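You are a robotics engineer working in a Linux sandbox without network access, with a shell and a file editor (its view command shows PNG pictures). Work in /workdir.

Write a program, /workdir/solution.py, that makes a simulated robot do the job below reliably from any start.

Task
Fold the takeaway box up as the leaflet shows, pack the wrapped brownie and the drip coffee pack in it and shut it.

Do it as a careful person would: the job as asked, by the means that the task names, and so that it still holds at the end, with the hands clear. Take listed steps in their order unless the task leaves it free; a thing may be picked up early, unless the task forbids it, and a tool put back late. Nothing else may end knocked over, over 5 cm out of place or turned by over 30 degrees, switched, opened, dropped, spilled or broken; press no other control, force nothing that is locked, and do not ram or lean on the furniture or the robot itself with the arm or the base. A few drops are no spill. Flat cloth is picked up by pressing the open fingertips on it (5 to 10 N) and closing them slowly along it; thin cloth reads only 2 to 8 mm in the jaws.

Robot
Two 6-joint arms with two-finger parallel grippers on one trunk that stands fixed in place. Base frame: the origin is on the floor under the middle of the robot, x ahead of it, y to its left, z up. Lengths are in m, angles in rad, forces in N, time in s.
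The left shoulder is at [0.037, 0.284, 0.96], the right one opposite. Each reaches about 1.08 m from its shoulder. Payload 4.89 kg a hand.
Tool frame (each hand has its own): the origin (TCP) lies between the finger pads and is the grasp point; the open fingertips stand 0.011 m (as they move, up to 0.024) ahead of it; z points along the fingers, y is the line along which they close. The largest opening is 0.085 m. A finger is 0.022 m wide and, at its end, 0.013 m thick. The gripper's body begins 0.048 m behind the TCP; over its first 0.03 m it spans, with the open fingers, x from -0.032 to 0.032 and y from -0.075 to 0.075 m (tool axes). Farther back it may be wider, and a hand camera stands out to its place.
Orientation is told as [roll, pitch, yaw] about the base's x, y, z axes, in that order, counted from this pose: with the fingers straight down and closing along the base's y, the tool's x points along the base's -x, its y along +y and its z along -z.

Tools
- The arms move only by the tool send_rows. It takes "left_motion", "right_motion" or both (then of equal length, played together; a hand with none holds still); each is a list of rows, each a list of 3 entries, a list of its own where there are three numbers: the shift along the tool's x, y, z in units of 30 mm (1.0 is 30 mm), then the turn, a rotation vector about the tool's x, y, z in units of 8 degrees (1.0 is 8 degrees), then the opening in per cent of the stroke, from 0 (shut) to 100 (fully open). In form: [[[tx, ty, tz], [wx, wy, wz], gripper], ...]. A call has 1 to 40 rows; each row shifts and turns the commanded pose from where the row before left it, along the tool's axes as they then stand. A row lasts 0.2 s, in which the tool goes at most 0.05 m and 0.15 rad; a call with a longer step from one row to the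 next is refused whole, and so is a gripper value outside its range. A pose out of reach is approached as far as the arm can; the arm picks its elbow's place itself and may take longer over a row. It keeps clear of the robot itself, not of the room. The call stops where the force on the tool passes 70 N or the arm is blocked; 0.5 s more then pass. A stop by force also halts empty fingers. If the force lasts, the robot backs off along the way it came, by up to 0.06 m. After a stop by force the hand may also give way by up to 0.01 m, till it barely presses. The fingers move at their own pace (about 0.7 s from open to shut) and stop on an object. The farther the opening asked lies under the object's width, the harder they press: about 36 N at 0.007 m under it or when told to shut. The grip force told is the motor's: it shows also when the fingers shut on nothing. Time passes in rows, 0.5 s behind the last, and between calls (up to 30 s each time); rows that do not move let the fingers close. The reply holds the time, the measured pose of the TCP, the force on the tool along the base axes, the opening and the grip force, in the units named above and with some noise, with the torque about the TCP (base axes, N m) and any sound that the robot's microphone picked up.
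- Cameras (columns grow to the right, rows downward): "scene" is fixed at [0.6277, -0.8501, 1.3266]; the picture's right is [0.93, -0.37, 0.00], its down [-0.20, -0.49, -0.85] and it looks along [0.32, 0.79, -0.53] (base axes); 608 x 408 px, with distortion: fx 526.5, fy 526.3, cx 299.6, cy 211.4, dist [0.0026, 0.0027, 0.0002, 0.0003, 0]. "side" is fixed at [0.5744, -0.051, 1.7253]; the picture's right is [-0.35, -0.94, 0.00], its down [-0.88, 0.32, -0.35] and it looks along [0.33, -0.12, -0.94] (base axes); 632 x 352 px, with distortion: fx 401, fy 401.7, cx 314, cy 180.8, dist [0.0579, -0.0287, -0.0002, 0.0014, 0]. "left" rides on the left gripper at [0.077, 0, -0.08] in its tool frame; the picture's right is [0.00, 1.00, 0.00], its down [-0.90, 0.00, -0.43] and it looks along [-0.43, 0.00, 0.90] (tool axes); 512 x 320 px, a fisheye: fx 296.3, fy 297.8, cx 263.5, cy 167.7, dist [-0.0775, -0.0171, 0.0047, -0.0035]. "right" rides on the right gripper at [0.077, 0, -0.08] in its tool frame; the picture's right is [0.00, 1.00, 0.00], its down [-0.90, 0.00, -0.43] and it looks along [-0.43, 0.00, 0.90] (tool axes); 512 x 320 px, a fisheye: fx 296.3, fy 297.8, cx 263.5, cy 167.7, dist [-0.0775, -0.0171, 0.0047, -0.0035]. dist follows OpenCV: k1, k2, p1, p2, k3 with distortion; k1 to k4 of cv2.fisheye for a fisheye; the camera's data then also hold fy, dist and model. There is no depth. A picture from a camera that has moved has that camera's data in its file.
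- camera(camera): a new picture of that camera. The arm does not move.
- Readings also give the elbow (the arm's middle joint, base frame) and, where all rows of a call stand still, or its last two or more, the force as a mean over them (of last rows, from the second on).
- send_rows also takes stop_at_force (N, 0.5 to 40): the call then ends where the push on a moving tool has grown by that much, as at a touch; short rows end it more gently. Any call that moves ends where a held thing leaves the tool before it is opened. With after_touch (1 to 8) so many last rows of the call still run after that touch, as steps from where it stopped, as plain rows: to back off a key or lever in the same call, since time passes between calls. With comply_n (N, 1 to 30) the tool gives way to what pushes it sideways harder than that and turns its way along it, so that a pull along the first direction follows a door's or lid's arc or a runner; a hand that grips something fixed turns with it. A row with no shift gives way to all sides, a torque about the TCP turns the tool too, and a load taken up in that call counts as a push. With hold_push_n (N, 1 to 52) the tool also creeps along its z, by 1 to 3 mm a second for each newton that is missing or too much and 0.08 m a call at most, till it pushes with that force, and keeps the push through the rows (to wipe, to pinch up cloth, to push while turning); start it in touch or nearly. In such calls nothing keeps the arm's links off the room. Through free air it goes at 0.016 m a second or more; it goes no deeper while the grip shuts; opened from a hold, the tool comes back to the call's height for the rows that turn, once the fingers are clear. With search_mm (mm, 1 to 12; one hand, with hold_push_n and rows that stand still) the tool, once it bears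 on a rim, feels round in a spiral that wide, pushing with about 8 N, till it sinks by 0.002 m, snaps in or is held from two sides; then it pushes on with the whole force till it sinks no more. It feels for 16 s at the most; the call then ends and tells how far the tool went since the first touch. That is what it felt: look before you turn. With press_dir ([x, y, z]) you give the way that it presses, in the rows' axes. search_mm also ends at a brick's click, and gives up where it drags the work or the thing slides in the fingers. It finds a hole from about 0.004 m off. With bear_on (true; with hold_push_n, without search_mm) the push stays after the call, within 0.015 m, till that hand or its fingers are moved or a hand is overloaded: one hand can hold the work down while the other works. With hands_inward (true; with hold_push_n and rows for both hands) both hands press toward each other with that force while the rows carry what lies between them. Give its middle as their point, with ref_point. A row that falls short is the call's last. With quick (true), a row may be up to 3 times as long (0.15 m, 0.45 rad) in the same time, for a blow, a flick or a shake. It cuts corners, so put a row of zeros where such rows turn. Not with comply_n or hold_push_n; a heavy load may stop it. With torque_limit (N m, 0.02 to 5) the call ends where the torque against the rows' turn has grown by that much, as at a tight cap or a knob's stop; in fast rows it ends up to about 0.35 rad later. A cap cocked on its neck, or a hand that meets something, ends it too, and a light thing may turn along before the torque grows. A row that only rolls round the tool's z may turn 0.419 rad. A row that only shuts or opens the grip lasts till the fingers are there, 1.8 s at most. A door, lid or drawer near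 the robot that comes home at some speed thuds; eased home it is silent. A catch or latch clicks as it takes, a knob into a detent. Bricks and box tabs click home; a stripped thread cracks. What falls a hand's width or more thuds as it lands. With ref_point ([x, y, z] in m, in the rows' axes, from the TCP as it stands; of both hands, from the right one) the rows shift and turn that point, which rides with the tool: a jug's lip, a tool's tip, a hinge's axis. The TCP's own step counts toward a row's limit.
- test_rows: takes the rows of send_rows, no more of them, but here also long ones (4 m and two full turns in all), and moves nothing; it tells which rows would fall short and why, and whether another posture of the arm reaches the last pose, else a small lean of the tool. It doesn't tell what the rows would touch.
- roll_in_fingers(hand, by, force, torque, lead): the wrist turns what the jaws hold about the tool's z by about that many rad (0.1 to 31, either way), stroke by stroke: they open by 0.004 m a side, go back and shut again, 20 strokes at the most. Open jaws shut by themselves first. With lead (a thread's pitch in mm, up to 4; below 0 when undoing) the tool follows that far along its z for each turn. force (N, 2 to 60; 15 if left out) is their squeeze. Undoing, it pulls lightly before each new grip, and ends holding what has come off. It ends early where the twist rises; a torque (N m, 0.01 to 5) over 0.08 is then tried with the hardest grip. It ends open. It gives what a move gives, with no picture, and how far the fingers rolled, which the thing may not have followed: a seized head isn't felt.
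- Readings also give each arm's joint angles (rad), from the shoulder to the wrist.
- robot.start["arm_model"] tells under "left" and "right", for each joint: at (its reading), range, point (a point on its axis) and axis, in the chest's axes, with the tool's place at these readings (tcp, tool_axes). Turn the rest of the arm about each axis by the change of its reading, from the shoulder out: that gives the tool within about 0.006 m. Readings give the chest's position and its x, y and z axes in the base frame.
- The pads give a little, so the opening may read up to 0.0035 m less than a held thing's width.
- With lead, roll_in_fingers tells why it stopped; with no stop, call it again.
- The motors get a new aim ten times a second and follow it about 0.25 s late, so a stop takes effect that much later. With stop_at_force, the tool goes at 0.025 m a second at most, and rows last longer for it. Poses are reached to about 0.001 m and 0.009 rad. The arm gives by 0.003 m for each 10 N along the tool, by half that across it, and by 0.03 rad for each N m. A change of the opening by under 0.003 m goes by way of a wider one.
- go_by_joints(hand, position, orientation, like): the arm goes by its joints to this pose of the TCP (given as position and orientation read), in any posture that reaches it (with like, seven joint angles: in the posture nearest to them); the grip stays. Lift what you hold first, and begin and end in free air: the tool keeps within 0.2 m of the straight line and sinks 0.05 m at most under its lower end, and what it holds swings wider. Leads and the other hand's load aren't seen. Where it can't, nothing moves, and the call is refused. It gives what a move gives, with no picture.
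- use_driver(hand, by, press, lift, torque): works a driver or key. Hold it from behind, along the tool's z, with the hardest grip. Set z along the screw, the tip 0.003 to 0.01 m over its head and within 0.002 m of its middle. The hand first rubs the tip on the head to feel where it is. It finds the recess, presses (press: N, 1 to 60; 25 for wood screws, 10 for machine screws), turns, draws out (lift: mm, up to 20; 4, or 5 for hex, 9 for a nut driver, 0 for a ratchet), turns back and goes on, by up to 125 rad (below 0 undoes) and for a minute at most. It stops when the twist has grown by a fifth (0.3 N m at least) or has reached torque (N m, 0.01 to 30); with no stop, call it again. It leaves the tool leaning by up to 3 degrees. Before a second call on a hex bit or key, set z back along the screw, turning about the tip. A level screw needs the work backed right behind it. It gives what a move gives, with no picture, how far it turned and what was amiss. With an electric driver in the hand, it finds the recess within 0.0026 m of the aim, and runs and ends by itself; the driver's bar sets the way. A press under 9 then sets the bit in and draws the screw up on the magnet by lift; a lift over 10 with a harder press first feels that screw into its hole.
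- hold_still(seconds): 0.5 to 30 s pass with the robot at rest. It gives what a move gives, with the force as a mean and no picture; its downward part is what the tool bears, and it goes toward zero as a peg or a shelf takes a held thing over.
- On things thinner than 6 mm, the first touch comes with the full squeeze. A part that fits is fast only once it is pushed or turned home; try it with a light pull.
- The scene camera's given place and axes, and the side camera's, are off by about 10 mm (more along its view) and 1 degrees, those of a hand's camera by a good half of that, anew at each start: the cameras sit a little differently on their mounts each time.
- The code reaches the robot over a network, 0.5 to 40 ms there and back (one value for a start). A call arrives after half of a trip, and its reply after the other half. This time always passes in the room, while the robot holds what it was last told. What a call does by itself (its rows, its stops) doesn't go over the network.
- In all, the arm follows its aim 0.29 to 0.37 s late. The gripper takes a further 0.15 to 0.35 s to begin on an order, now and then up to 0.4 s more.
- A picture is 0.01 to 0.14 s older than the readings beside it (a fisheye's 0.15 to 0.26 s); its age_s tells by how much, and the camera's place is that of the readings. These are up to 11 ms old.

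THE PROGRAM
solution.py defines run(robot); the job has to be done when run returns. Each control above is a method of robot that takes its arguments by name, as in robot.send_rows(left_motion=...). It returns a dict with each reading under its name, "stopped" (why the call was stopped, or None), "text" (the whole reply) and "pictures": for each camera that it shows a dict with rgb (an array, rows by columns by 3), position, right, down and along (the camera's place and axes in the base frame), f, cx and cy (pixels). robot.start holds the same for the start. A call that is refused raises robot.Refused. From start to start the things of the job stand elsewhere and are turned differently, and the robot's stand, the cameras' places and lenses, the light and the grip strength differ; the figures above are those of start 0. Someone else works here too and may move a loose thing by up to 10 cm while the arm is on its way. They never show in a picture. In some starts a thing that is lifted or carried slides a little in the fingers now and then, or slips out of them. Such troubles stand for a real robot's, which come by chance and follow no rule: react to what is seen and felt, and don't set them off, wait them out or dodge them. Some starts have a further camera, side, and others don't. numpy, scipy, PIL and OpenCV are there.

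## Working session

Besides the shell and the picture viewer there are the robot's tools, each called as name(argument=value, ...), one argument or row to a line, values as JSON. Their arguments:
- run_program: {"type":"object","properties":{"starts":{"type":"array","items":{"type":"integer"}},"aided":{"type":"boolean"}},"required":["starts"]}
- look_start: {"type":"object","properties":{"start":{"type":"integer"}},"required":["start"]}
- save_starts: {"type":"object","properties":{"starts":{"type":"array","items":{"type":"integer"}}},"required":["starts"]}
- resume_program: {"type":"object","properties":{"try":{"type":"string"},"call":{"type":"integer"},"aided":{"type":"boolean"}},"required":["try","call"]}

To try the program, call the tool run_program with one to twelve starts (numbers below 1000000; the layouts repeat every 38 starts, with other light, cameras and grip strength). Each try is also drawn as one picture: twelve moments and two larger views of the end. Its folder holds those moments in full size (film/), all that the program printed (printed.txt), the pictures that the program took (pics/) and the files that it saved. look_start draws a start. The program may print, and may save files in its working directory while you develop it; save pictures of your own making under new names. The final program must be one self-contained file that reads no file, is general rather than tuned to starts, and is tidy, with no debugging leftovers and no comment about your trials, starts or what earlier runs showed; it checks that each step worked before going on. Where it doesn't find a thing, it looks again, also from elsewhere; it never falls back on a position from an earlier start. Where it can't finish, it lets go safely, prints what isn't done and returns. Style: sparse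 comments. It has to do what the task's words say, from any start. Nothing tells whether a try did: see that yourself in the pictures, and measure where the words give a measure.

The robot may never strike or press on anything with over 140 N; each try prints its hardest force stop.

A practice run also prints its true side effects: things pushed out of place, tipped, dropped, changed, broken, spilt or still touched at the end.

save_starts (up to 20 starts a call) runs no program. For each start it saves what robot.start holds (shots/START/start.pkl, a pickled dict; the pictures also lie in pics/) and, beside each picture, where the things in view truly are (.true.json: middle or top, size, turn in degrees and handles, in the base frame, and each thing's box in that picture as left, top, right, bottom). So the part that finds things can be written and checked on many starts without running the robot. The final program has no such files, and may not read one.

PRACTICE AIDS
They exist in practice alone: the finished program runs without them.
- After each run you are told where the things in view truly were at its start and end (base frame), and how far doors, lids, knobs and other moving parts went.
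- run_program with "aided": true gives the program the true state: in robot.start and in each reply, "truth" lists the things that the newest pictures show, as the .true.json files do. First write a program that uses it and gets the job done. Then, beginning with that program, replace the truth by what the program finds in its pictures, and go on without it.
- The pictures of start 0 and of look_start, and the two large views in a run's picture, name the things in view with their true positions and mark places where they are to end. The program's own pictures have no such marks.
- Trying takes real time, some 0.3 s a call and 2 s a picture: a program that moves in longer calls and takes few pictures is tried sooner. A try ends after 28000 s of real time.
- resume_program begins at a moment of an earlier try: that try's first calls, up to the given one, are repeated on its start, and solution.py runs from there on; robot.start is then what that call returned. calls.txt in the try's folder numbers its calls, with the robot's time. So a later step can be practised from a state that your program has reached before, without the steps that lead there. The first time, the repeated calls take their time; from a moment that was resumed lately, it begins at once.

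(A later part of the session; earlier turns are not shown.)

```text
truly, parts that move: takeaway box right inner wall turns from 90 (shut) to 0 (open) degrees: -0 at the start, -0.5 to 108.5 on the way, 95.4 at the end; takeaway box right wall top turns from 90 (shut) to 0 (open) degrees: -0 at the start, -0.3 to 98.9 on the way, 83.9 at the end; takeaway box right front ear turns from 90 (shut) to 0 (open) degrees: -0 at the start, -68.7 to 154.8 on the way, 89.3 at the end; takeaway box right outer wall turns from 90 (shut) to 0 (open) degrees: 0 at the start, -0.1 to 90.5 on the way, 89.5 at the end; takeaway box right back ear turns from 90 (shut) to 0 (open) degrees: 0 at the start, -76.1 to 151.9 on the way, 89.3 at the end; takeaway box left wall top turns from 90 (shut) to 0 (open) degrees: -0 at the start, -0 to 97 on the way, 83.1 at the end; takeaway box left inner wall turns from 90 (shut) to 0 (open) degrees: -0 at the start, -0 to 106.9 on the way, 96.2 at the end; takeaway box left front ear turns from 90 (shut) to 0 (open) degrees: -0 at the start, -71.6 to 154.4 on the way, 89.4 at the end
real 1901 sim 898.4

start 5: the program ran to its end; ended at 883 s after 451 calls; force stops 0; side effects: none; picture: runs/078_start5/film.png
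truly, at the start (base frame, m): takeaway box middle [0.75, -0.04, 0.749], turned -90.0 degrees; wrapped brownie middle [0.889, 0.197, 0.756], turned -171.0 degrees; takeaway box inside top [0.754, -0.04, 0.751], turned -90.0 degrees; drip coffee pack middle [0.899, -0.322, 0.756], turned 82.0 degrees; takeaway box left inner wall middle [0.75, 0.141, 0.749], turned to -0.0 degrees (shut 90.0, open 0.0); takeaway box left front ear middle [0.679, 0.064, 0.749], turned to -0.0 degrees (shut 90.0, open 0.0); takeaway box left wall top middle [0.75, 0.11, 0.749], turned to -0.0 degrees (shut 90.0, open 0.0); takeaway box left outer wall middle [0.75, 0.078, 0.749], turned to 0.0 degrees (shut 90.0, open 0.0); takeaway box right front ear middle [0.679, -0.144, 0.749], turned to -0.0 degrees (shut 90.0, open 0.0); takeaway box right inner wall middle [0.75, -0.221, 0.749], turned to -0.0 degrees (shut 90.0, open 0.0); takeaway box right wall top middle [0.75, -0.19, 0.749], turned to -0.0 degrees (shut 90.0, open 0.0); takeaway box left back ear middle [0.821, 0.064, 0.749], turned to 0.0 degrees (shut 90.0, open 0.0); takeaway box right outer wall middle [0.75, -0.158, 0.749], turned to 0.0 degrees (shut 90.0, open 0.0); takeaway box front wall middle [0.677, -0.04, 0.749], turned to 0.0 degrees (shut 90.0, open 0.0); takeaway box right back ear middle [0.821, -0.144, 0.749], turned to 0.0 degrees (shut 90.0, open 0.0); takeaway box left lid wing middle [0.894, 0.058, 0.749], turned to 0.0 degrees (shut 90.0, open 0.0)
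truly, at the end (base frame, m): takeaway box middle [0.691, -0.037, 0.749], turned -92.0 degrees; wrapped brownie middle [0.69, -0.029, 0.775], turned 88.0 degrees; takeaway box inside top [0.695, -0.037, 0.751], turned -92.0 degrees; drip coffee pack middle [0.689, -0.045, 0.759], turned 88.0 degrees; takeaway box right wall top middle [0.687, -0.122, 0.808], turned to 82.8 degrees (shut 90.0, open 0.0); takeaway box right lid wing middle [0.69, -0.113, 0.785], turned to 93.4 degrees (shut 90.0, open 0.0); takeaway box right outer wall middle [0.687, -0.125, 0.779], turned to 89.6 degrees (shut 90.0, open 0.0); takeaway box right inner wall middle [0.688, -0.118, 0.78], turned to 96.4 degrees (shut 90.0, open 0.0); takeaway box right front ear middle [0.662, -0.121, 0.777], turned to 89.3 degrees (shut 90.0, open 0.0); takeaway box right back ear middle [0.712, -0.123, 0.776], turned to 89.4 degrees (shut 90.0, open 0.0); takeaway box lid middle [0.691, -0.037, 0.805], turned to 91.7 degrees (shut 90.0, open 0.0); takeaway box front wall middle [0.646, -0.035, 0.778], turned to 89.1 degrees (shut 90.0, open 0.0); takeaway box tuck flap middle [0.649, -0.035, 0.777], turned to 87.8 degrees (shut 90.0, open 0.0); takeaway box back wall middle [0.734, -0.039, 0.779], turned to 91.3 degrees (shut 90.0, open 0.0); takeaway box left wall top middle [0.694, 0.048, 0.808], turned to 83.2 degrees (shut 90.0, open 0.0); takeaway box left front ear middle [0.669, 0.049, 0.777], turned to 89.4 degrees (shut 90.0, open 0.0)
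truly, parts that move: takeaway box left inner wall turns from 90 (shut) to 0 (open) degrees: -0 at the start, -0 to 108.1 on the way, 96 at the end; takeaway box left front ear turns from 90 (shut) to 0 (open) degrees: -0 at the start, -71.5 to 154.1 on the way, 89.4 at the end; takeaway box left wall top turns from 90 (shut) to 0 (open) degrees: -0 at the start, -0 to 98.1 on the way, 83.2 at the end; takeaway box left outer wall turns from 90 (shut) to 0 (open) degrees: 0 at the start, -0.1 to 90.5 on the way, 89.6 at the end; takeaway box right front ear turns from 90 (shut) to 0 (open) degrees: -0 at the start, -67.6 to 154.2 on the way, 89.3 at the end; takeaway box right inner wall turns from 90 (shut) to 0 (open) degrees: -0 at the start, -0.2 to 109.1 on the way, 96.4 at the end; takeaway box right wall top turns from 90 (shut) to 0 (open) degrees: -0 at the start, -0 to 98.3 on the way, 82.8 at the end; takeaway box left back ear turns from 90 (shut) to 0 (open) degrees: 0 at the start, -76.5 to 150.1 on the way, 89.3 at the end
While trying to pack the brownie: the load slipped out of the fingers
   withdraw at call 369 ['<lambda>:1467', 'pack:1266', 'arrive:424', 'go:421', 'move:408', 'check_load:388']
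real 1906 sim 883.0

start 6: the program ran to its end; ended at 865 s after 427 calls; force stops 0; side effects: none; picture: runs/078_start6/film.png
truly, at the start (base frame, m): takeaway box middle [0.75, 0.06, 0.749], turned -90.0 degrees; wrapped brownie middle [0.937, 0.242, 0.756], turned 83.0 degrees; takeaway box inside top [0.754, 0.06, 0.751], turned -90.0 degrees; drip coffee pack middle [0.937, -0.161, 0.756], turned 70.0 degrees; takeaway box left front ear middle [0.679, 0.164, 0.749], turned to -0.0 degrees (shut 90.0, open 0.0); takeaway box left inner wall middle [0.75, 0.241, 0.749], turned to -0.0 degrees (shut 90.0, open 0.0); takeaway box left wall top middle [0.75, 0.21, 0.749], turned to -0.0 degrees (shut 90.0, open 0.0); takeaway box left outer wall middle [0.75, 0.178, 0.749], turned to 0.0 degrees (shut 90.0, open 0.0); takeaway box right front ear middle [0.679, -0.044, 0.749], turned to -0.0 degrees (shut 90.0, open 0.0); takeaway box right inner wall middle [0.75, -0.121, 0.749], turned to -0.0 degrees (shut 90.0, open 0.0); takeaway box front wall middle [0.677, 0.06, 0.749], turned to 0.0 degrees (shut 90.0, open 0.0); takeaway box right wall top middle [0.75, -0.09, 0.749], turned to -0.0 degrees (shut 90.0, open 0.0); takeaway box right outer wall middle [0.75, -0.058, 0.749], turned to 0.0 degrees (shut 90.0, open 0.0); takeaway box left back ear middle [0.821, 0.164, 0.749], turned to 0.0 degrees (shut 90.0, open 0.0)
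truly, at the end (base frame, m): takeaway box middle [0.698, 0.057, 0.749], turned -86.0 degrees; wrapped brownie middle [0.697, 0.058, 0.775], turned 94.0 degrees; takeaway box inside top [0.702, 0.057, 0.751], turned -86.0 degrees; drip coffee pack middle [0.698, 0.048, 0.759], turned 94.0 degrees; takeaway box right wall top middle [0.703, -0.029, 0.808], turned to 83.7 degrees (shut 90.0, open 0.0); takeaway box right lid wing middle [0.705, -0.019, 0.786], turned to 92.2 degrees (shut 90.0, open 0.0); takeaway box right outer wall middle [0.703, -0.032, 0.779], turned to 89.5 degrees (shut 90.0, open 0.0); takeaway box right front ear middle [0.678, -0.03, 0.777], turned to 89.3 degrees (shut 90.0, open 0.0); takeaway box right inner wall middle [0.703, -0.025, 0.78], turned to 95.6 degrees (shut 90.0, open 0.0); takeaway box right back ear middle [0.728, -0.027, 0.777], turned to 89.3 degrees (shut 90.0, open 0.0); takeaway box lid middle [0.699, 0.057, 0.806], turned to 91.6 degrees (shut 90.0, open 0.0); takeaway box tuck flap middle [0.657, 0.054, 0.779], turned to 88.0 degrees (shut 90.0, open 0.0); takeaway box front wall middle [0.654, 0.054, 0.778], turned to 90.3 degrees (shut 90.0, open 0.0); takeaway box back wall middle [0.742, 0.059, 0.779], turned to 90.1 degrees (shut 90.0, open 0.0); takeaway box left wall top middle [0.692, 0.142, 0.808], turned to 83.0 degrees (shut 90.0, open 0.0); takeaway box left front ear middle [0.668, 0.14, 0.777], turned to 89.3 degrees (shut 90.0, open 0.0)
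truly, parts that move: takeaway box left front ear turns from 90 (shut) to 0 (open) degrees: -0 at the start, -70.8 to 154.5 on the way, 89.3 at the end; takeaway box left inner wall turns from 90 (shut) to 0 (open) degrees: -0 at the start, -0 to 109.7 on the way, 96.2 at the end; takeaway box left wall top turns from 90 (shut) to 0 (open) degrees: -0 at the start, -0.1 to 99.2 on the way, 83 at the end; takeaway box left outer wall turns from 90 (shut) to 0 (open) degrees: 0 at the start, -0.1 to 90.5 on the way, 89.6 at the end; takeaway box right front ear turns from 90 (shut) to 0 (open) degrees: -0 at the start, -69 to 154 on the way, 89.3 at the end; takeaway box right inner wall turns from 90 (shut) to 0 (open) degrees: -0 at the start, -0 to 106.1 on the way, 95.6 at the end; takeaway box front wall turns from 90 (shut) to 0 (open) degrees: 0 at the start, 0 to 158.7 on the way, 90.3 at the end; takeaway box right wall top turns from 90 (shut) to 0 (open) degrees: -0 at the start, -0 to 99 on the way, 83.7 at the end
real 1854 sim 865.1

start 9: the program ran to its end; ended at 480 s after 337 calls; force stops 0; side effects: none; picture: runs/078_start9/film.png
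truly, at the start (base frame, m): takeaway box middle [0.743, 0.062, 0.749], turned -89.0 degrees; wrapped brownie middle [0.857, 0.238, 0.756], turned -18.0 degrees; takeaway box inside top [0.747, 0.062, 0.751], turned -89.0 degrees; drip coffee pack middle [0.94, -0.194, 0.756], turned -95.0 degrees; takeaway box left front ear middle [0.67, 0.165, 0.749], turned to -0.0 degrees (shut 90.0, open 0.0); takeaway box left inner wall middle [0.741, 0.243, 0.749], turned to -0.0 degrees (shut 90.0, open 0.0); takeaway box left wall top middle [0.741, 0.212, 0.749], turned to -0.0 degrees (shut 90.0, open 0.0); takeaway box right front ear middle [0.673, -0.043, 0.749], turned to -0.0 degrees (shut 90.0, open 0.0); takeaway box left outer wall middle [0.741, 0.179, 0.749], turned to 0.0 degrees (shut 90.0, open 0.0); takeaway box right inner wall middle [0.745, -0.12, 0.749], turned to -0.0 degrees (shut 90.0, open 0.0); takeaway box right wall top middle [0.745, -0.088, 0.749], turned to -0.0 degrees (shut 90.0, open 0.0); takeaway box right outer wall middle [0.744, -0.056, 0.749], turned to 0.0 degrees (shut 90.0, open 0.0); takeaway box front wall middle [0.67, 0.061, 0.749], turned to 0.0 degrees (shut 90.0, open 0.0); takeaway box left back ear middle [0.813, 0.166, 0.749], turned to 0.0 degrees (shut 90.0, open 0.0); takeaway box right back ear middle [0.815, -0.041, 0.749], turned to 0.0 degrees (shut 90.0, open 0.0); takeaway box left lid wing middle [0.885, 0.161, 0.749], turned to 0.0 degrees (shut 90.0, open 0.0)
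truly, at the end (base frame, m): takeaway box middle [0.691, 0.062, 0.749], turned -86.0 degrees; wrapped brownie middle [0.857, 0.238, 0.756], turned -18.0 degrees; takeaway box inside top [0.695, 0.062, 0.751], turned -86.0 degrees; drip coffee pack middle [0.94, -0.194, 0.756], turned -95.0 degrees; takeaway box left inner wall middle [0.677, 0.242, 0.75], turned to -0.0 degrees (shut 90.0, open 0.0); takeaway box right inner wall middle [0.705, -0.119, 0.75], turned to -0.5 degrees (shut 90.0, open 0.0); takeaway box right front ear middle [0.638, -0.043, 0.774], turned to -37.4 degrees (shut 90.0, open 0.0); takeaway box left wall top middle [0.68, 0.211, 0.75], turned to 0.7 degrees (shut 90.0, open 0.0); takeaway box left front ear middle [0.623, 0.156, 0.774], turned to -39.7 degrees (shut 90.0, open 0.0); takeaway box right wall top middle [0.703, -0.088, 0.75], turned to -0.2 degrees (shut 90.0, open 0.0); takeaway box left outer wall middle [0.682, 0.179, 0.749], turned to -0.0 degrees (shut 90.0, open 0.0); takeaway box right outer wall middle [0.7, -0.056, 0.75], turned to 0.4 degrees (shut 90.0, open 0.0); takeaway box left lid wing middle [0.771, 0.166, 0.831], turned to -0.0 degrees (shut 90.0, open 0.0); takeaway box left back ear middle [0.745, 0.165, 0.774], turned to -43.5 degrees (shut 90.0, open 0.0); takeaway box right lid wing middle [0.786, -0.029, 0.831], turned to -0.8 degrees (shut 90.0, open 0.0); takeaway box right back ear middle [0.76, -0.032, 0.774], turned to -43.3 degrees (shut 90.0, open 0.0)
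truly, parts that move: takeaway box left front ear turns from 90 (shut) to 0 (open) degrees: -0 at the start, -71.3 to 0.1 on the way, -39.7 at the end; takeaway box left inner wall turns from 90 (shut) to 0 (open) degrees: -0 at the start, -0.1 to 0.1 on the way, -0 at the end; takeaway box left wall top turns from 90 (shut) to 0 (open) degrees: -0 at the start, -0.1 to 0.7 on the way, 0.7 at the end; takeaway box right front ear turns from 90 (shut) to 0 (open) degrees: -0 at the start, -67.3 to 0.1 on the way, -37.4 at the end; takeaway box left outer wall turns from 90 (shut) to 0 (open) degrees: 0 at the start, 0 to 0.2 on the way, -0 at the end; takeaway box right inner wall turns from 90 (shut) to 0 (open) degrees: -0 at the start, -0.5 to 0.1 on the way, -0.5 at the end; takeaway box right wall top turns from 90 (shut) to 0 (open) degrees: -0 at the start, -0.2 to -0 on the way, -0.2 at the end; takeaway box right outer wall turns from 90 (shut) to 0 (open) degrees: 0 at the start, 0 to 0.6 on the way, 0.4 at the end
While trying to raise the front wall: the box was not recognised
   withdraw at call 107 ['confirm:803', 'look:1599', 'look:798']
While trying to raise the front wall: a panel could not be lifted
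   withdraw at call 172 ['raise_front:969', 'lift_edge:928']
While trying to raise the front wall: a panel could not be lifted
   withdraw at call 240 ['raise_front:969', 'lift_edge:928']
While trying to raise the front wall: a panel could not be lifted
   withdraw at call 328 ['raise_front:969', 'lift_edge:928']
FAILED at call 336 Failed('gave up') []
real 871 sim 479.8

start 11: the program ran to its end; ended at 881 s after 448 calls; force stops 0; side effects: none; picture: runs/078_start11/film.png
truly, at the start (base frame, m): takeaway box middle [0.75, -0.09, 0.749], turned -90.0 degrees; wrapped brownie middle [0.939, 0.178, 0.756], turned -28.0 degrees; takeaway box inside top [0.754, -0.09, 0.751], turned -90.0 degrees; drip coffee pack middle [0.948, -0.281, 0.756], turned 161.0 degrees; takeaway box right inner wall middle [0.75, -0.271, 0.749], turned to -0.0 degrees (shut 90.0, open 0.0); takeaway box right wall top middle [0.75, -0.24, 0.749], turned to -0.0 degrees (shut 90.0, open 0.0); takeaway box right outer wall middle [0.75, -0.208, 0.749], turned to 0.0 degrees (shut 90.0, open 0.0); takeaway box right front ear middle [0.679, -0.194, 0.749], turned to -0.0 degrees (shut 90.0, open 0.0); takeaway box right back ear middle [0.821, -0.194, 0.749], turned to 0.0 degrees (shut 90.0, open 0.0); takeaway box right lid wing middle [0.894, -0.188, 0.749], turned to 0.0 degrees (shut 90.0, open 0.0); takeaway box front wall middle [0.677, -0.09, 0.749], turned to 0.0 degrees (shut 90.0, open 0.0); takeaway box left inner wall middle [0.75, 0.091, 0.749], turned to -0.0 degrees (shut 90.0, open 0.0); takeaway box left front ear middle [0.679, 0.014, 0.749], turned to -0.0 degrees (shut 90.0, open 0.0); takeaway box left wall top middle [0.75, 0.06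, 0.749], turned to -0.0 degrees (shut 90.0, open 0.0); takeaway box back wall middle [0.823, -0.09, 0.749], turned to -0.0 degrees (shut 90.0, open 0.0); box board middle [0.835, -0.09, 0.744], turned -90.0 degrees
truly, at the end (base frame, m): takeaway box middle [0.697, -0.095, 0.749], turned -87.0 degrees; wrapped brownie middle [0.695, -0.091, 0.775], turned -87.0 degrees; takeaway box inside top [0.701, -0.094, 0.751], turned -87.0 degrees; drip coffee pack middle [0.695, -0.106, 0.759], turned -85.0 degrees; takeaway box right wall top middle [0.702, -0.18, 0.808], turned to 83.3 degrees (shut 90.0, open 0.0); takeaway box right lid wing middle [0.704, -0.17, 0.785], turned to 93.9 degrees (shut 90.0, open 0.0); takeaway box right outer wall middle [0.702, -0.183, 0.779], turned to 89.5 degrees (shut 90.0, open 0.0); takeaway box right inner wall middle [0.701, -0.176, 0.78], turned to 95.9 degrees (shut 90.0, open 0.0); takeaway box right front ear middle [0.677, -0.181, 0.777], turned to 89.3 degrees (shut 90.0, open 0.0); takeaway box right back ear middle [0.727, -0.178, 0.777], turned to 89.3 degrees (shut 90.0, open 0.0); takeaway box lid middle [0.698, -0.095, 0.805], turned to 92.8 degrees (shut 90.0, open 0.0); takeaway box front wall middle [0.653, -0.097, 0.778], turned to 90.3 degrees (shut 90.0, open 0.0); takeaway box tuck flap middle [0.656, -0.097, 0.778], turned to 86.7 degrees (shut 90.0, open 0.0); takeaway box back wall middle [0.74, -0.092, 0.779], turned to 90.2 degrees (shut 90.0, open 0.0); takeaway box left wall top middle [0.691, -0.01, 0.808], turned to 84.0 degrees (shut 90.0, open 0.0); takeaway box left front ear middle [0.667, -0.011, 0.777], turned to 89.3 degrees (shut 90.0, open 0.0)
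truly, parts that move: takeaway box right inner wall turns from 90 (shut) to 0 (open) degrees: -0 at the start, -0.2 to 109.6 on the way, 95.9 at the end; takeaway box right wall top turns from 90 (shut) to 0 (open) degrees: -0 at the start, -0.1 to 98.2 on the way, 83.3 at the end; takeaway box right outer wall turns from 90 (shut) to 0 (open) degrees: 0 at the start, -0.1 to 90.5 on the way, 89.5 at the end; takeaway box right front ear turns from 90 (shut) to 0 (open) degrees: -0 at the start, -67.8 to 154.5 on the way, 89.3 at the end; takeaway box right back ear turns from 90 (shut) to 0 (open) degrees: 0 at the start, -77.2 to 150.7 on the way, 89.3 at the end; takeaway box right lid wing turns from 90 (shut) to 0 (open) degrees: 0 at the start, -0.5 to 158.8 on the way, 93.9 at the end; takeaway box front wall turns from 90 (shut) to 0 (open) degrees: 0 at the start, 0 to 158.7 on the way, 90.3 at the end; takeaway box left inner wall turns from 90 (shut) to 0 (open) degrees: -0 at the start, -0 to 107.8 on the way, 95.2 at the end
real 1893 sim 880.7

start 14: the program ran to its end; ended at 884 s after 434 calls; force stops 0; side effects: none; picture: runs/078_start14/film.png
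truly, at the start (base frame, m): takeaway box middle [0.737, 0.058, 0.749], turned -90.0 degrees; wrapped brownie middle [0.815, 0.349, 0.756], turned 152.0 degrees; takeaway box inside top [0.741, 0.058, 0.751], turned -90.0 degrees; drip coffee pack middle [0.889, -0.171, 0.756], turned 144.0 degrees; takeaway box left inner wall middle [0.738, 0.24, 0.749], turned to -0.0 degrees (shut 90.0, open 0.0); takeaway box left wall top middle [0.738, 0.208, 0.749], turned to -0.0 degrees (shut 90.0, open 0.0); takeaway box right front ear middle [0.665, -0.045, 0.749], turned to -0.0 degrees (shut 90.0, open 0.0); takeaway box left front ear middle [0.667, 0.163, 0.749], turned to -0.0 degrees (shut 90.0, open 0.0); takeaway box left outer wall middle [0.738, 0.176, 0.749], turned to 0.0 degrees (shut 90.0, open 0.0); takeaway box right inner wall middle [0.736, -0.123, 0.749], turned to -0.0 degrees (shut 90.0, open 0.0); takeaway box right wall top middle [0.736, -0.091, 0.749], turned to -0.0 degrees (shut 90.0, open 0.0); takeaway box right outer wall middle [0.737, -0.059, 0.749], turned to 0.0 degrees (shut 90.0, open 0.0); takeaway box front wall middle [0.665, 0.059, 0.749], turned to 0.0 degrees (shut 90.0, open 0.0); takeaway box left back ear middle [0.809, 0.162, 0.749], turned to 0.0 degrees (shut 90.0, open 0.0); takeaway box right back ear middle [0.808, -0.046, 0.749], turned to 0.0 degrees (shut 90.0, open 0.0); takeaway box left lid wing middle [0.882, 0.155, 0.749], turned to 0.0 degrees (shut 90.0, open 0.0)
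truly, at the end (base frame, m): takeaway box middle [0.694, 0.055, 0.749], turned -88.0 degrees; wrapped brownie middle [0.692, 0.058, 0.775], turned 93.0 degrees; takeaway box inside top [0.698, 0.055, 0.751], turned -88.0 degrees; drip coffee pack middle [0.692, 0.047, 0.759], turned -88.0 degrees; takeaway box right wall top middle [0.697, -0.03, 0.808], turned to 84.0 degrees (shut 90.0, open 0.0); takeaway box right lid wing middle [0.699, -0.021, 0.785], turned to 92.4 degrees (shut 90.0, open 0.0); takeaway box right outer wall middle [0.698, -0.033, 0.779], turned to 89.5 degrees (shut 90.0, open 0.0); takeaway box right front ear middle [0.672, -0.031, 0.777], turned to 89.3 degrees (shut 90.0, open 0.0); takeaway box right inner wall middle [0.697, -0.026, 0.78], turned to 95.3 degrees (shut 90.0, open 0.0); takeaway box right back ear middle [0.722, -0.029, 0.776], turned to 89.3 degrees (shut 90.0, open 0.0); takeaway box lid middle [0.694, 0.055, 0.806], turned to 91.0 degrees (shut 90.0, open 0.0); takeaway box tuck flap middle [0.652, 0.053, 0.779], turned to 88.6 degrees (shut 90.0, open 0.0); takeaway box front wall middle [0.649, 0.053, 0.778], turned to 89.1 degrees (shut 90.0, open 0.0); takeaway box back wall middle [0.737, 0.057, 0.779], turned to 91.3 degrees (shut 90.0, open 0.0); takeaway box left wall top middle [0.69, 0.14, 0.808], turned to 83.6 degrees (shut 90.0, open 0.0); takeaway box left front ear middle [0.665, 0.139, 0.777], turned to 89.4 degrees (shut 90.0, open 0.0)
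truly, parts that move: takeaway box left inner wall turns from 90 (shut) to 0 (open) degrees: -0 at the start, -0 to 109.1 on the way, 95.6 at the end; takeaway box left wall top turns from 90 (shut) to 0 (open) degrees: -0 at the start, -0 to 98 on the way, 83.6 at the end; takeaway box right front ear turns from 90 (shut) to 0 (open) degrees: -0 at the start, -66.1 to 154.3 on the way, 89.3 at the end; takeaway box left front ear turns from 90 (shut) to 0 (open) degrees: -0 at the start, -70.4 to 153.1 on the way, 89.4 at the end; takeaway box left outer wall turns from 90 (shut) to 0 (open) degrees: 0 at the start, -0.1 to 90.5 on the way, 89.5 at the end; takeaway box right inner wall turns from 90 (shut) to 0 (open) degrees: -0 at the start, -0.1 to 108.8 on the way, 95.3 at the end; takeaway box right wall top turns from 90 (shut) to 0 (open) degrees: -0 at the start, -0.2 to 98.9 on the way, 84 at the end; takeaway box right outer wall turns from 90 (shut) to 0 (open) degrees: 0 at the start, -0.1 to 90.5 on the way, 89.5 at the end
real 1913 sim 884.5

start 18: the program ran to its end; ended at 859 s after 435 calls; force stops 0; side effects: brownie broken; picture: runs/078_start18/film.png
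truly, at the start (base frame, m): takeaway box middle [0.744, 0.049, 0.749], turned -90.0 degrees; wrapped brownie middle [0.884, 0.277, 0.756], turned 175.0 degrees; takeaway box inside top [0.748, 0.049, 0.751], turned -90.0 degrees; drip coffee pack middle [0.928, -0.188, 0.756], turned 155.0 degrees; takeaway box right front ear middle [0.672, -0.054, 0.749], turned to -0.0 degrees (shut 90.0, open 0.0); takeaway box right inner wall middle [0.744, -0.132, 0.749], turned to -0.0 degrees (shut 90.0, open 0.0); takeaway box right wall top middle [0.744, -0.1, 0.749], turned to -0.0 degrees (shut 90.0, open 0.0); takeaway box right outer wall middle [0.744, -0.068, 0.749], turned to 0.0 degrees (shut 90.0, open 0.0); takeaway box front wall middle [0.671, 0.049, 0.749], turned to 0.0 degrees (shut 90.0, open 0.0); takeaway box left front ear middle [0.672, 0.153, 0.749], turned to -0.0 degrees (shut 90.0, open 0.0); takeaway box right back ear middle [0.815, -0.054, 0.749], turned to 0.0 degrees (shut 90.0, open 0.0); takeaway box left inner wall middle [0.744, 0.231, 0.749], turned to -0.0 degrees (shut 90.0, open 0.0); takeaway box left wall top middle [0.744, 0.199, 0.749], turned to -0.0 degrees (shut 90.0, open 0.0); takeaway box left outer wall middle [0.744, 0.167, 0.749], turned to 0.0 degrees (shut 90.0, open 0.0); takeaway box back wall middle [0.817, 0.049, 0.749], turned to -0.0 degrees (shut 90.0, open 0.0); box board middle [0.829, 0.049, 0.744], turned -90.0 degrees
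truly, at the end (base frame, m): takeaway box middle [0.681, 0.029, 0.749], turned -91.0 degrees; wrapped brownie middle [0.682, 0.031, 0.775], turned 89.0 degrees; takeaway box inside top [0.685, 0.029, 0.751], turned -91.0 degrees; drip coffee pack middle [0.682, 0.021, 0.759], turned -90.0 degrees; takeaway box right wall top middle [0.68, -0.056, 0.808], turned to 85.2 degrees (shut 90.0, open 0.0); takeaway box right lid wing middle [0.682, -0.048, 0.785], turned to 90.8 degrees (shut 90.0, open 0.0); takeaway box right outer wall middle [0.68, -0.06, 0.779], turned to 89.5 degrees (shut 90.0, open 0.0); takeaway box right front ear middle [0.654, -0.056, 0.778], turned to 89.3 degrees (shut 90.0, open 0.0); takeaway box right inner wall middle [0.68, -0.053, 0.78], turned to 94.1 degrees (shut 90.0, open 0.0); takeaway box right back ear middle [0.705, -0.057, 0.776], turned to 89.3 degrees (shut 90.0, open 0.0); takeaway box lid middle [0.682, 0.029, 0.806], turned to 90.7 degrees (shut 90.0, open 0.0); takeaway box tuck flap middle [0.64, 0.029, 0.779], turned to 88.8 degrees (shut 90.0, open 0.0); takeaway box front wall middle [0.636, 0.029, 0.778], turned to 87.6 degrees (shut 90.0, open 0.0); takeaway box back wall middle [0.725, 0.028, 0.779], turned to 91.3 degrees (shut 90.0, open 0.0); takeaway box left wall top middle [0.683, 0.114, 0.808], turned to 83.9 degrees (shut 90.0, open 0.0); takeaway box left front ear middle [0.657, 0.114, 0.778], turned to 89.6 degrees (shut 90.0, open 0.0)
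truly, parts that move: takeaway box right front ear turns from 90 (shut) to 0 (open) degrees: -0 at the start, -68.8 to 153.2 on the way, 89.3 at the end; takeaway box right inner wall turns from 90 (shut) to 0 (open) degrees: -0 at the start, -0 to 106.2 on the way, 94.1 at the end; takeaway box right wall top turns from 90 (shut) to 0 (open) degrees: -0 at the start, -0 to 98.2 on the way, 85.2 at the end; takeaway box right outer wall turns from 90 (shut) to 0 (open) degrees: 0 at the start, -0.1 to 90.5 on the way, 89.5 at the end; takeaway box front wall turns from 90 (shut) to 0 (open) degrees: 0 at the start, -0.1 to 158.9 on the way, 87.6 at the end; takeaway box left front ear turns from 90 (shut) to 0 (open) degrees: -0 at the start, -71.5 to 155.9 on the way, 89.6 at the end; takeaway box right back ear turns from 90 (shut) to 0 (open) degrees: 0 at the start, -77.1 to 151.6 on the way, 89.3 at the end; takeaway box left inner wall turns from 90 (shut) to 0 (open) degrees: -0 at the start, -0.2 to 107.7 on the way, 95.3 at the end
real 1863 sim 858.9

start 20: the program ran to its end; ended at 959 s after 487 calls; force stops 0; side effects: brownie broken; picture: runs/078_start20/film.png
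truly, at the start (base frame, m): takeaway box middle [0.75, 0.06, 0.749], turned -90.0 degrees; wrapped brownie middle [0.957, 0.269, 0.756], turned -82.0 degrees; takeaway box inside top [0.754, 0.06, 0.751], turned -90.0 degrees; drip coffee pack middle [0.864, -0.208, 0.756], turned 149.0 degrees; takeaway box right inner wall middle [0.75, -0.121, 0.749], turned to -0.0 degrees (shut 90.0, open 0.0); takeaway box right front ear middle [0.679, -0.044, 0.749], turned to -0.0 degrees (shut 90.0, open 0.0); takeaway box right wall top middle [0.75, -0.09, 0.749], turned to -0.0 degrees (shut 90.0, open 0.0); takeaway box right outer wall middle [0.75, -0.058, 0.749], turned to 0.0 degrees (shut 90.0, open 0.0); takeaway box left front ear middle [0.679, 0.164, 0.749], turned to -0.0 degrees (shut 90.0, open 0.0); takeaway box left inner wall middle [0.75, 0.241, 0.749], turned to -0.0 degrees (shut 90.0, open 0.0); takeaway box left wall top middle [0.75, 0.21, 0.749], turned to -0.0 degrees (shut 90.0, open 0.0); takeaway box left outer wall middle [0.75, 0.178, 0.749], turned to 0.0 degrees (shut 90.0, open 0.0); takeaway box right back ear middle [0.821, -0.044, 0.749], turned to 0.0 degrees (shut 90.0, open 0.0); takeaway box front wall middle [0.677, 0.06, 0.749], turned to 0.0 degrees (shut 90.0, open 0.0); takeaway box left back ear middle [0.821, 0.164, 0.749], turned to 0.0 degrees (shut 90.0, open 0.0); takeaway box right lid wing middle [0.894, -0.038, 0.749], turned to 0.0 degrees (shut 90.0, open 0.0)
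truly, at the end (base frame, m): takeaway box middle [0.699, 0.04, 0.749], turned -86.0 degrees; wrapped brownie middle [0.697, 0.049, 0.775], turned 94.0 degrees; takeaway box inside top [0.703, 0.04, 0.751], turned -86.0 degrees; drip coffee pack middle [0.699, 0.027, 0.759], turned -87.0 degrees; takeaway box right wall top middle [0.705, -0.045, 0.808], turned to 83.6 degrees (shut 90.0, open 0.0); takeaway box right lid wing middle [0.706, -0.036, 0.785], turned to 93.1 degrees (shut 90.0, open 0.0); takeaway box right outer wall middle [0.705, -0.048, 0.779], turned to 89.5 degrees (shut 90.0, open 0.0); takeaway box right front ear middle [0.678, -0.047, 0.778], turned to 89.3 degrees (shut 90.0, open 0.0); takeaway box right inner wall middle [0.705, -0.041, 0.78], turned to 95.6 degrees (shut 90.0, open 0.0); takeaway box right back ear middle [0.729, -0.044, 0.776], turned to 89.3 degrees (shut 90.0, open 0.0); takeaway box lid middle [0.7, 0.04, 0.806], turned to 90.8 degrees (shut 90.0, open 0.0); takeaway box tuck flap middle [0.658, 0.037, 0.779], turned to 88.6 degrees (shut 90.0, open 0.0); takeaway box front wall middle [0.653, 0.037, 0.778], turned to 86.0 degrees (shut 90.0, open 0.0); takeaway box back wall middle [0.743, 0.043, 0.779], turned to 91.3 degrees (shut 90.0, open 0.0); takeaway box left wall top middle [0.694, 0.125, 0.808], turned to 82.8 degrees (shut 90.0, open 0.0); takeaway box left front ear middle [0.667, 0.123, 0.778], turned to 89.7 degrees (shut 90.0, open 0.0)
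truly, parts that move: takeaway box right inner wall turns from 90 (shut) to 0 (open) degrees: -0 at the start, -0 to 108.5 on the way, 95.6 at the end; takeaway box right front ear turns from 90 (shut) to 0 (open) degrees: -0 at the start, -68.9 to 155.5 on the way, 89.3 at the end; takeaway box right wall top turns from 90 (shut) to 0 (open) degrees: -0 at the start, -0 to 98.2 on the way, 83.6 at the end; takeaway box right outer wall turns from 90 (shut) to 0 (open) degrees: 0 at the start, -0.1 to 90.5 on the way, 89.5 at the end; takeaway box left front ear turns from 90 (shut) to 0 (open) degrees: -0 at the start, -71.4 to 155.4 on the way, 89.7 at the end; takeaway box left inner wall turns from 90 (shut) to 0 (open) degrees: -0 at the start, -0.1 to 108.9 on the way, 96.4 at the end; takeaway box left wall top turns from 90 (shut) to 0 (open) degrees: -0 at the start, -0.1 to 98.3 on the way, 82.8 at the end; takeaway box left outer wall turns from 90 (shut) to 0 (open) degrees: 0 at the start, -0.1 to 90.5 on the way, 89.6 at the end
While trying to pack the brownie: the load slipped out of the fingers
   withdraw at call 405 ['<lambda>:1467', 'pack:1266', 'arrive:424', 'go:421', 'move:408', 'check_load:388']
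real 1979 sim 959.3

start 22: the program ran to its end; ended at 846 s after 446 calls; force stops 0; side effects: none; picture: runs/078_start22/film.png
truly, at the start (base frame, m): takeaway box middle [0.75, -0.04, 0.749], turned -90.0 degrees; wrapped brownie middle [0.934, 0.233, 0.756], turned 59.0 degrees; takeaway box inside top [0.754, -0.04, 0.751], turned -90.0 degrees; drip coffee pack middle [0.897, -0.31, 0.756], turned -106.0 degrees; takeaway box left inner wall middle [0.75, 0.141, 0.749], turned to -0.0 degrees (shut 90.0, open 0.0); takeaway box left wall top middle [0.75, 0.11, 0.749], turned to -0.0 degrees (shut 90.0, open 0.0); takeaway box left outer wall middle [0.75, 0.078, 0.749], turned to 0.0 degrees (shut 90.0, open 0.0); takeaway box left front ear middle [0.679, 0.064, 0.749], turned to -0.0 degrees (shut 90.0, open 0.0); takeaway box right inner wall middle [0.75, -0.221, 0.749], turned to -0.0 degrees (shut 90.0, open 0.0); takeaway box right front ear middle [0.679, -0.144, 0.749], turned to -0.0 degrees (shut 90.0, open 0.0); takeaway box right wall top middle [0.75, -0.19, 0.749], turned to -0.0 degrees (shut 90.0, open 0.0); takeaway box left back ear middle [0.821, 0.064, 0.749], turned to 0.0 degrees (shut 90.0, open 0.0); takeaway box right outer wall middle [0.75, -0.158, 0.749], turned to 0.0 degrees (shut 90.0, open 0.0); takeaway box left lid wing middle [0.894, 0.058, 0.749], turned to 0.0 degrees (shut 90.0, open 0.0); takeaway box front wall middle [0.677, -0.04, 0.749], turned to 0.0 degrees (shut 90.0, open 0.0); takeaway box right back ear middle [0.821, -0.144, 0.749], turned to 0.0 degrees (shut 90.0, open 0.0)
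truly, at the end (base frame, m): takeaway box middle [0.71, -0.045, 0.749], turned -87.0 degrees; wrapped brownie middle [0.934, 0.233, 0.756], turned 59.0 degrees; takeaway box inside top [0.714, -0.045, 0.751], turned -87.0 degrees; drip coffee pack middle [0.757, -0.265, 0.756], turned -149.0 degrees; takeaway box left wall top middle [0.705, 0.04, 0.808], turned to 82.1 degrees (shut 90.0, open 0.0); takeaway box right wall top middle [0.715, -0.13, 0.808], turned to 85.0 degrees (shut 90.0, open 0.0); takeaway box right front ear middle [0.69, -0.132, 0.777], turned to 89.3 degrees (shut 90.0, open 0.0); takeaway box left front ear middle [0.68, 0.038, 0.777], turned to 89.3 degrees (shut 90.0, open 0.0); takeaway box left outer wall middle [0.705, 0.043, 0.779], turned to 89.6 degrees (shut 90.0, open 0.0); takeaway box right outer wall middle [0.715, -0.133, 0.779], turned to 89.5 degrees (shut 90.0, open 0.0); takeaway box left inner wall middle [0.705, 0.036, 0.78], turned to 97.1 degrees (shut 90.0, open 0.0); takeaway box left lid wing middle [0.771, 0.035, 0.849], turned to 92.2 degrees (shut 90.0, open 0.0); takeaway box right inner wall middle [0.715, -0.126, 0.78], turned to 94.3 degrees (shut 90.0, open 0.0); takeaway box left back ear middle [0.73, 0.041, 0.777], turned to 89.3 degrees (shut 90.0, open 0.0); takeaway box right lid wing middle [0.78, -0.117, 0.849], turned to 91.6 degrees (shut 90.0, open 0.0); takeaway box right back ear middle [0.741, -0.128, 0.777], turned to 89.3 degrees (shut 90.0, open 0.0)
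truly, parts that move: takeaway box left inner wall turns from 90 (shut) to 0 (open) degrees: -0 at the start, -0 to 99.6 on the way, 97.1 at the end; takeaway box left wall top turns from 90 (shut) to 0 (open) degrees: -0 at the start, -0 to 98.2 on the way, 82.1 at the end; takeaway box left outer wall turns from 90 (shut) to 0 (open) degrees: 0 at the start, -0.1 to 90.5 on the way, 89.6 at the end; takeaway box left front ear turns from 90 (shut) to 0 (open) degrees: -0 at the start, -71.3 to 153.2 on the way, 89.3 at the end; takeaway box right inner wall turns from 90 (shut) to 0 (open) degrees: -0 at the start, -0.2 to 103.9 on the way, 94.3 at the end; takeaway box right front ear turns from 90 (shut) to 0 (open) degrees: -0 at the start, -67.8 to 154.9 on the way, 89.3 at the end; takeaway box right wall top turns from 90 (shut) to 0 (open) degrees: -0 at the start, -0.1 to 99.2 on the way, 85 at the end; takeaway box left back ear turns from 90 (shut) to 0 (open) degrees: 0 at the start, -77.3 to 150.4 on the way, 89.3 at the end
While trying to pack the coffee: the load slipped out of the fingers
   withdraw at call 374 ['<lambda>:1466', 'pack:1266', 'arrive:424', 'go:421', 'move:408', 'check_load:388']
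While trying to pack the coffee: the coffee was not found
   withdraw at call 398 ['<lambda>:1466', 'pack:1260']
While trying to pack the coffee: the coffee was not found
   withdraw at call 420 ['<lambda>:1466', 'pack:1260']
While trying to pack the coffee: the coffee was not found
   withdraw at call 442 ['<lambda>:1466', 'pack:1260']
FAILED at call 445 Failed('gave up') []
real 1791 sim 845.9

start 23: the program ran to its end; ended at 886 s after 436 calls; force stops 0; side effects: none; picture: runs/078_start23/film.png
truly, at the start (base frame, m): takeaway box middle [0.75, 0.01, 0.749], turned -90.0 degrees; wrapped brownie middle [0.885, 0.276, 0.756], turned -91.0 degrees; takeaway box inside top [0.754, 0.01, 0.751], turned -90.0 degrees; drip coffee pack middle [0.939, -0.258, 0.756], turned -31.0 degrees; takeaway box left inner wall middle [0.75, 0.191, 0.749], turned to -0.0 degrees (shut 90.0, open 0.0); takeaway box left wall top middle [0.75, 0.16, 0.749], turned to -0.0 degrees (shut 90.0, open 0.0); takeaway box right inner wall middle [0.75, -0.171, 0.749], turned to -0.0 degrees (shut 90.0, open 0.0); takeaway box left front ear middle [0.679, 0.114, 0.749], turned to -0.0 degrees (shut 90.0, open 0.0); takeaway box right front ear middle [0.679, -0.094, 0.749], turned to -0.0 degrees (shut 90.0, open 0.0); takeaway box left outer wall middle [0.75, 0.128, 0.749], turned to 0.0 degrees (shut 90.0, open 0.0); takeaway box right wall top middle [0.75, -0.14, 0.749], turned to -0.0 degrees (shut 90.0, open 0.0); takeaway box right outer wall middle [0.75, -0.108, 0.749], turned to 0.0 degrees (shut 90.0, open 0.0); takeaway box left back ear middle [0.821, 0.114, 0.749], turned to 0.0 degrees (shut 90.0, open 0.0); takeaway box right back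 ear middle [0.821, -0.094, 0.749], turned to 0.0 degrees (shut 90.0, open 0.0); takeaway box front wall middle [0.677, 0.01, 0.749], turned to 0.0 degrees (shut 90.0, open 0.0); takeaway box left lid wing middle [0.894, 0.108, 0.749], turned to 0.0 degrees (shut 90.0, open 0.0)
truly, at the end (base frame, m): takeaway box middle [0.709, -0.014, 0.749], turned -86.0 degrees; wrapped brownie middle [0.709, -0.012, 0.775], turned -86.0 degrees; takeaway box inside top [0.713, -0.014, 0.751], turned -86.0 degrees; drip coffee pack middle [0.708, -0.022, 0.759], turned 93.0 degrees; takeaway box right wall top middle [0.714, -0.099, 0.808], turned to 82.9 degrees (shut 90.0, open 0.0); takeaway box right lid wing middle [0.716, -0.09, 0.785], turned to 92.7 degrees (shut 90.0, open 0.0); takeaway box right outer wall middle [0.715, -0.103, 0.779], turned to 89.6 degrees (shut 90.0, open 0.0); takeaway box right front ear middle [0.689, -0.101, 0.777], turned to 89.3 degrees (shut 90.0, open 0.0); takeaway box right inner wall middle [0.714, -0.096, 0.78], turned to 96.4 degrees (shut 90.0, open 0.0); takeaway box right back ear middle [0.739, -0.098, 0.777], turned to 89.3 degrees (shut 90.0, open 0.0); takeaway box lid middle [0.709, -0.014, 0.806], turned to 90.9 degrees (shut 90.0, open 0.0); takeaway box tuck flap middle [0.667, -0.017, 0.779], turned to 88.7 degrees (shut 90.0, open 0.0); takeaway box front wall middle [0.664, -0.017, 0.778], turned to 89.4 degrees (shut 90.0, open 0.0); takeaway box back wall middle [0.752, -0.011, 0.779], turned to 91.0 degrees (shut 90.0, open 0.0); takeaway box left wall top middle [0.703, 0.071, 0.808], turned to 83.0 degrees (shut 90.0, open 0.0); takeaway box left front ear middle [0.677, 0.069, 0.777], turned to 89.3 degrees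 (shut 90.0, open 0.0)
truly, parts that move: takeaway box left inner wall turns from 90 (shut) to 0 (open) degrees: -0 at the start, -0.5 to 107.8 on the way, 96.2 at the end; takeaway box left wall top turns from 90 (shut) to 0 (open) degrees: -0 at the start, -0.2 to 98 on the way, 83 at the end; takeaway box right inner wall turns from 90 (shut) to 0 (open) degrees: -0 at the start, -0 to 108.9 on the way, 96.4 at the end; takeaway box left front ear turns from 90 (shut) to 0 (open) degrees: -0 at the start, -70.3 to 151.2 on the way, 89.3 at the end; takeaway box right front ear turns from 90 (shut) to 0 (open) degrees: -0 at the start, -68.3 to 151.4 on the way, 89.3 at the end; takeaway box left outer wall turns from 90 (shut) to 0 (open) degrees: 0 at the start, -0.1 to 90.5 on the way, 89.6 at the end; takeaway box right wall top turns from 90 (shut) to 0 (open) degrees: -0 at the start, -0 to 98.3 on the way, 82.9 at the end; takeaway box right outer wall turns from 90 (shut) to 0 (open) degrees: 0 at the start, -0.1 to 90.5 on the way, 89.6 at the end
real 1892 sim 885.6
```

```bash
cd /workdir && wc -l src/*.py && cat mk.sh && cat lg.sh && ls runs | tail -15
```

```text
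  108 src/a_base.py
  210 src/b_vision.py
  186 src/c_arms.py
  166 src/d_poses.py
  234 src/e_job.py
  239 src/f_steps.py
  134 src/g_packs.py
  132 src/h_station.py
   98 src/i_run.py
 1507 total
#!/bin/bash
# mk.sh LAST [run step]
cd /workdir
(cat src/*.py dev/wrap.py; echo; echo "LAST = ${1:-99}"; if [ -n "$2" ]; then echo "RESUME = $(cat runs/$2*/state_$(printf %02d $3).txt)"; else echo "RESUME = None"; fi) > solution.py
python3 -m py_compile solution.py
[ -n "$2" ] && echo $(basename runs/$2*) $(cut -c1-20 runs/$2*/state_$(printf %02d $3).txt)
exit 0
#!/bin/bash
# lg.sh run from to [keys regex]
python3 - "$@" <<'P'
import sys,re,glob
run,a,b=sys.argv[1],int(sys.argv[2]),int(sys.argv[3]); keys=sys.argv[4] if len(sys.argv)>4 else 'NONE'
for l in open(glob.glob(f'/workdir/runs/{run}*/log.txt')[0] if not glob.glob(f'/workdir/runs/{run}/log.txt') else f'/workdir/runs/{run}/log.txt'):
    if not a<=int(l.split()[0])<=b: continue
    l=re.sub(r' [lr] p=\S* h=\S* g=\S* (F=\S*)',r' o\1',l.rstrip())
    l=re.sub(r'(t=\d+ )((?:grip|touch|lift|push|bear|go|roll|pinch|dwell):\d+<)*([a-z_<>]*:\d+)\S*',r'\1\3',l)
    l=re.sub(r' ((?:[a-zA-Z]+=-?\d+,)*[a-zA-Z]+=-?\d+)(?= |$)',lambda m:' '+','.join(x for x in m.group(1).split(',') if re.match(f'(t|{keys})=',x)),l)
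    print(re.sub(r'; the commanded pose.*','',l)[:210])
P
077_start13
077_start7
077_start9
078_start11
078_start14
078_start18
078_start20
078_start22
078_start23
078_start3
078_start39
078_start42
078_start5
078_start6
078_start9
```

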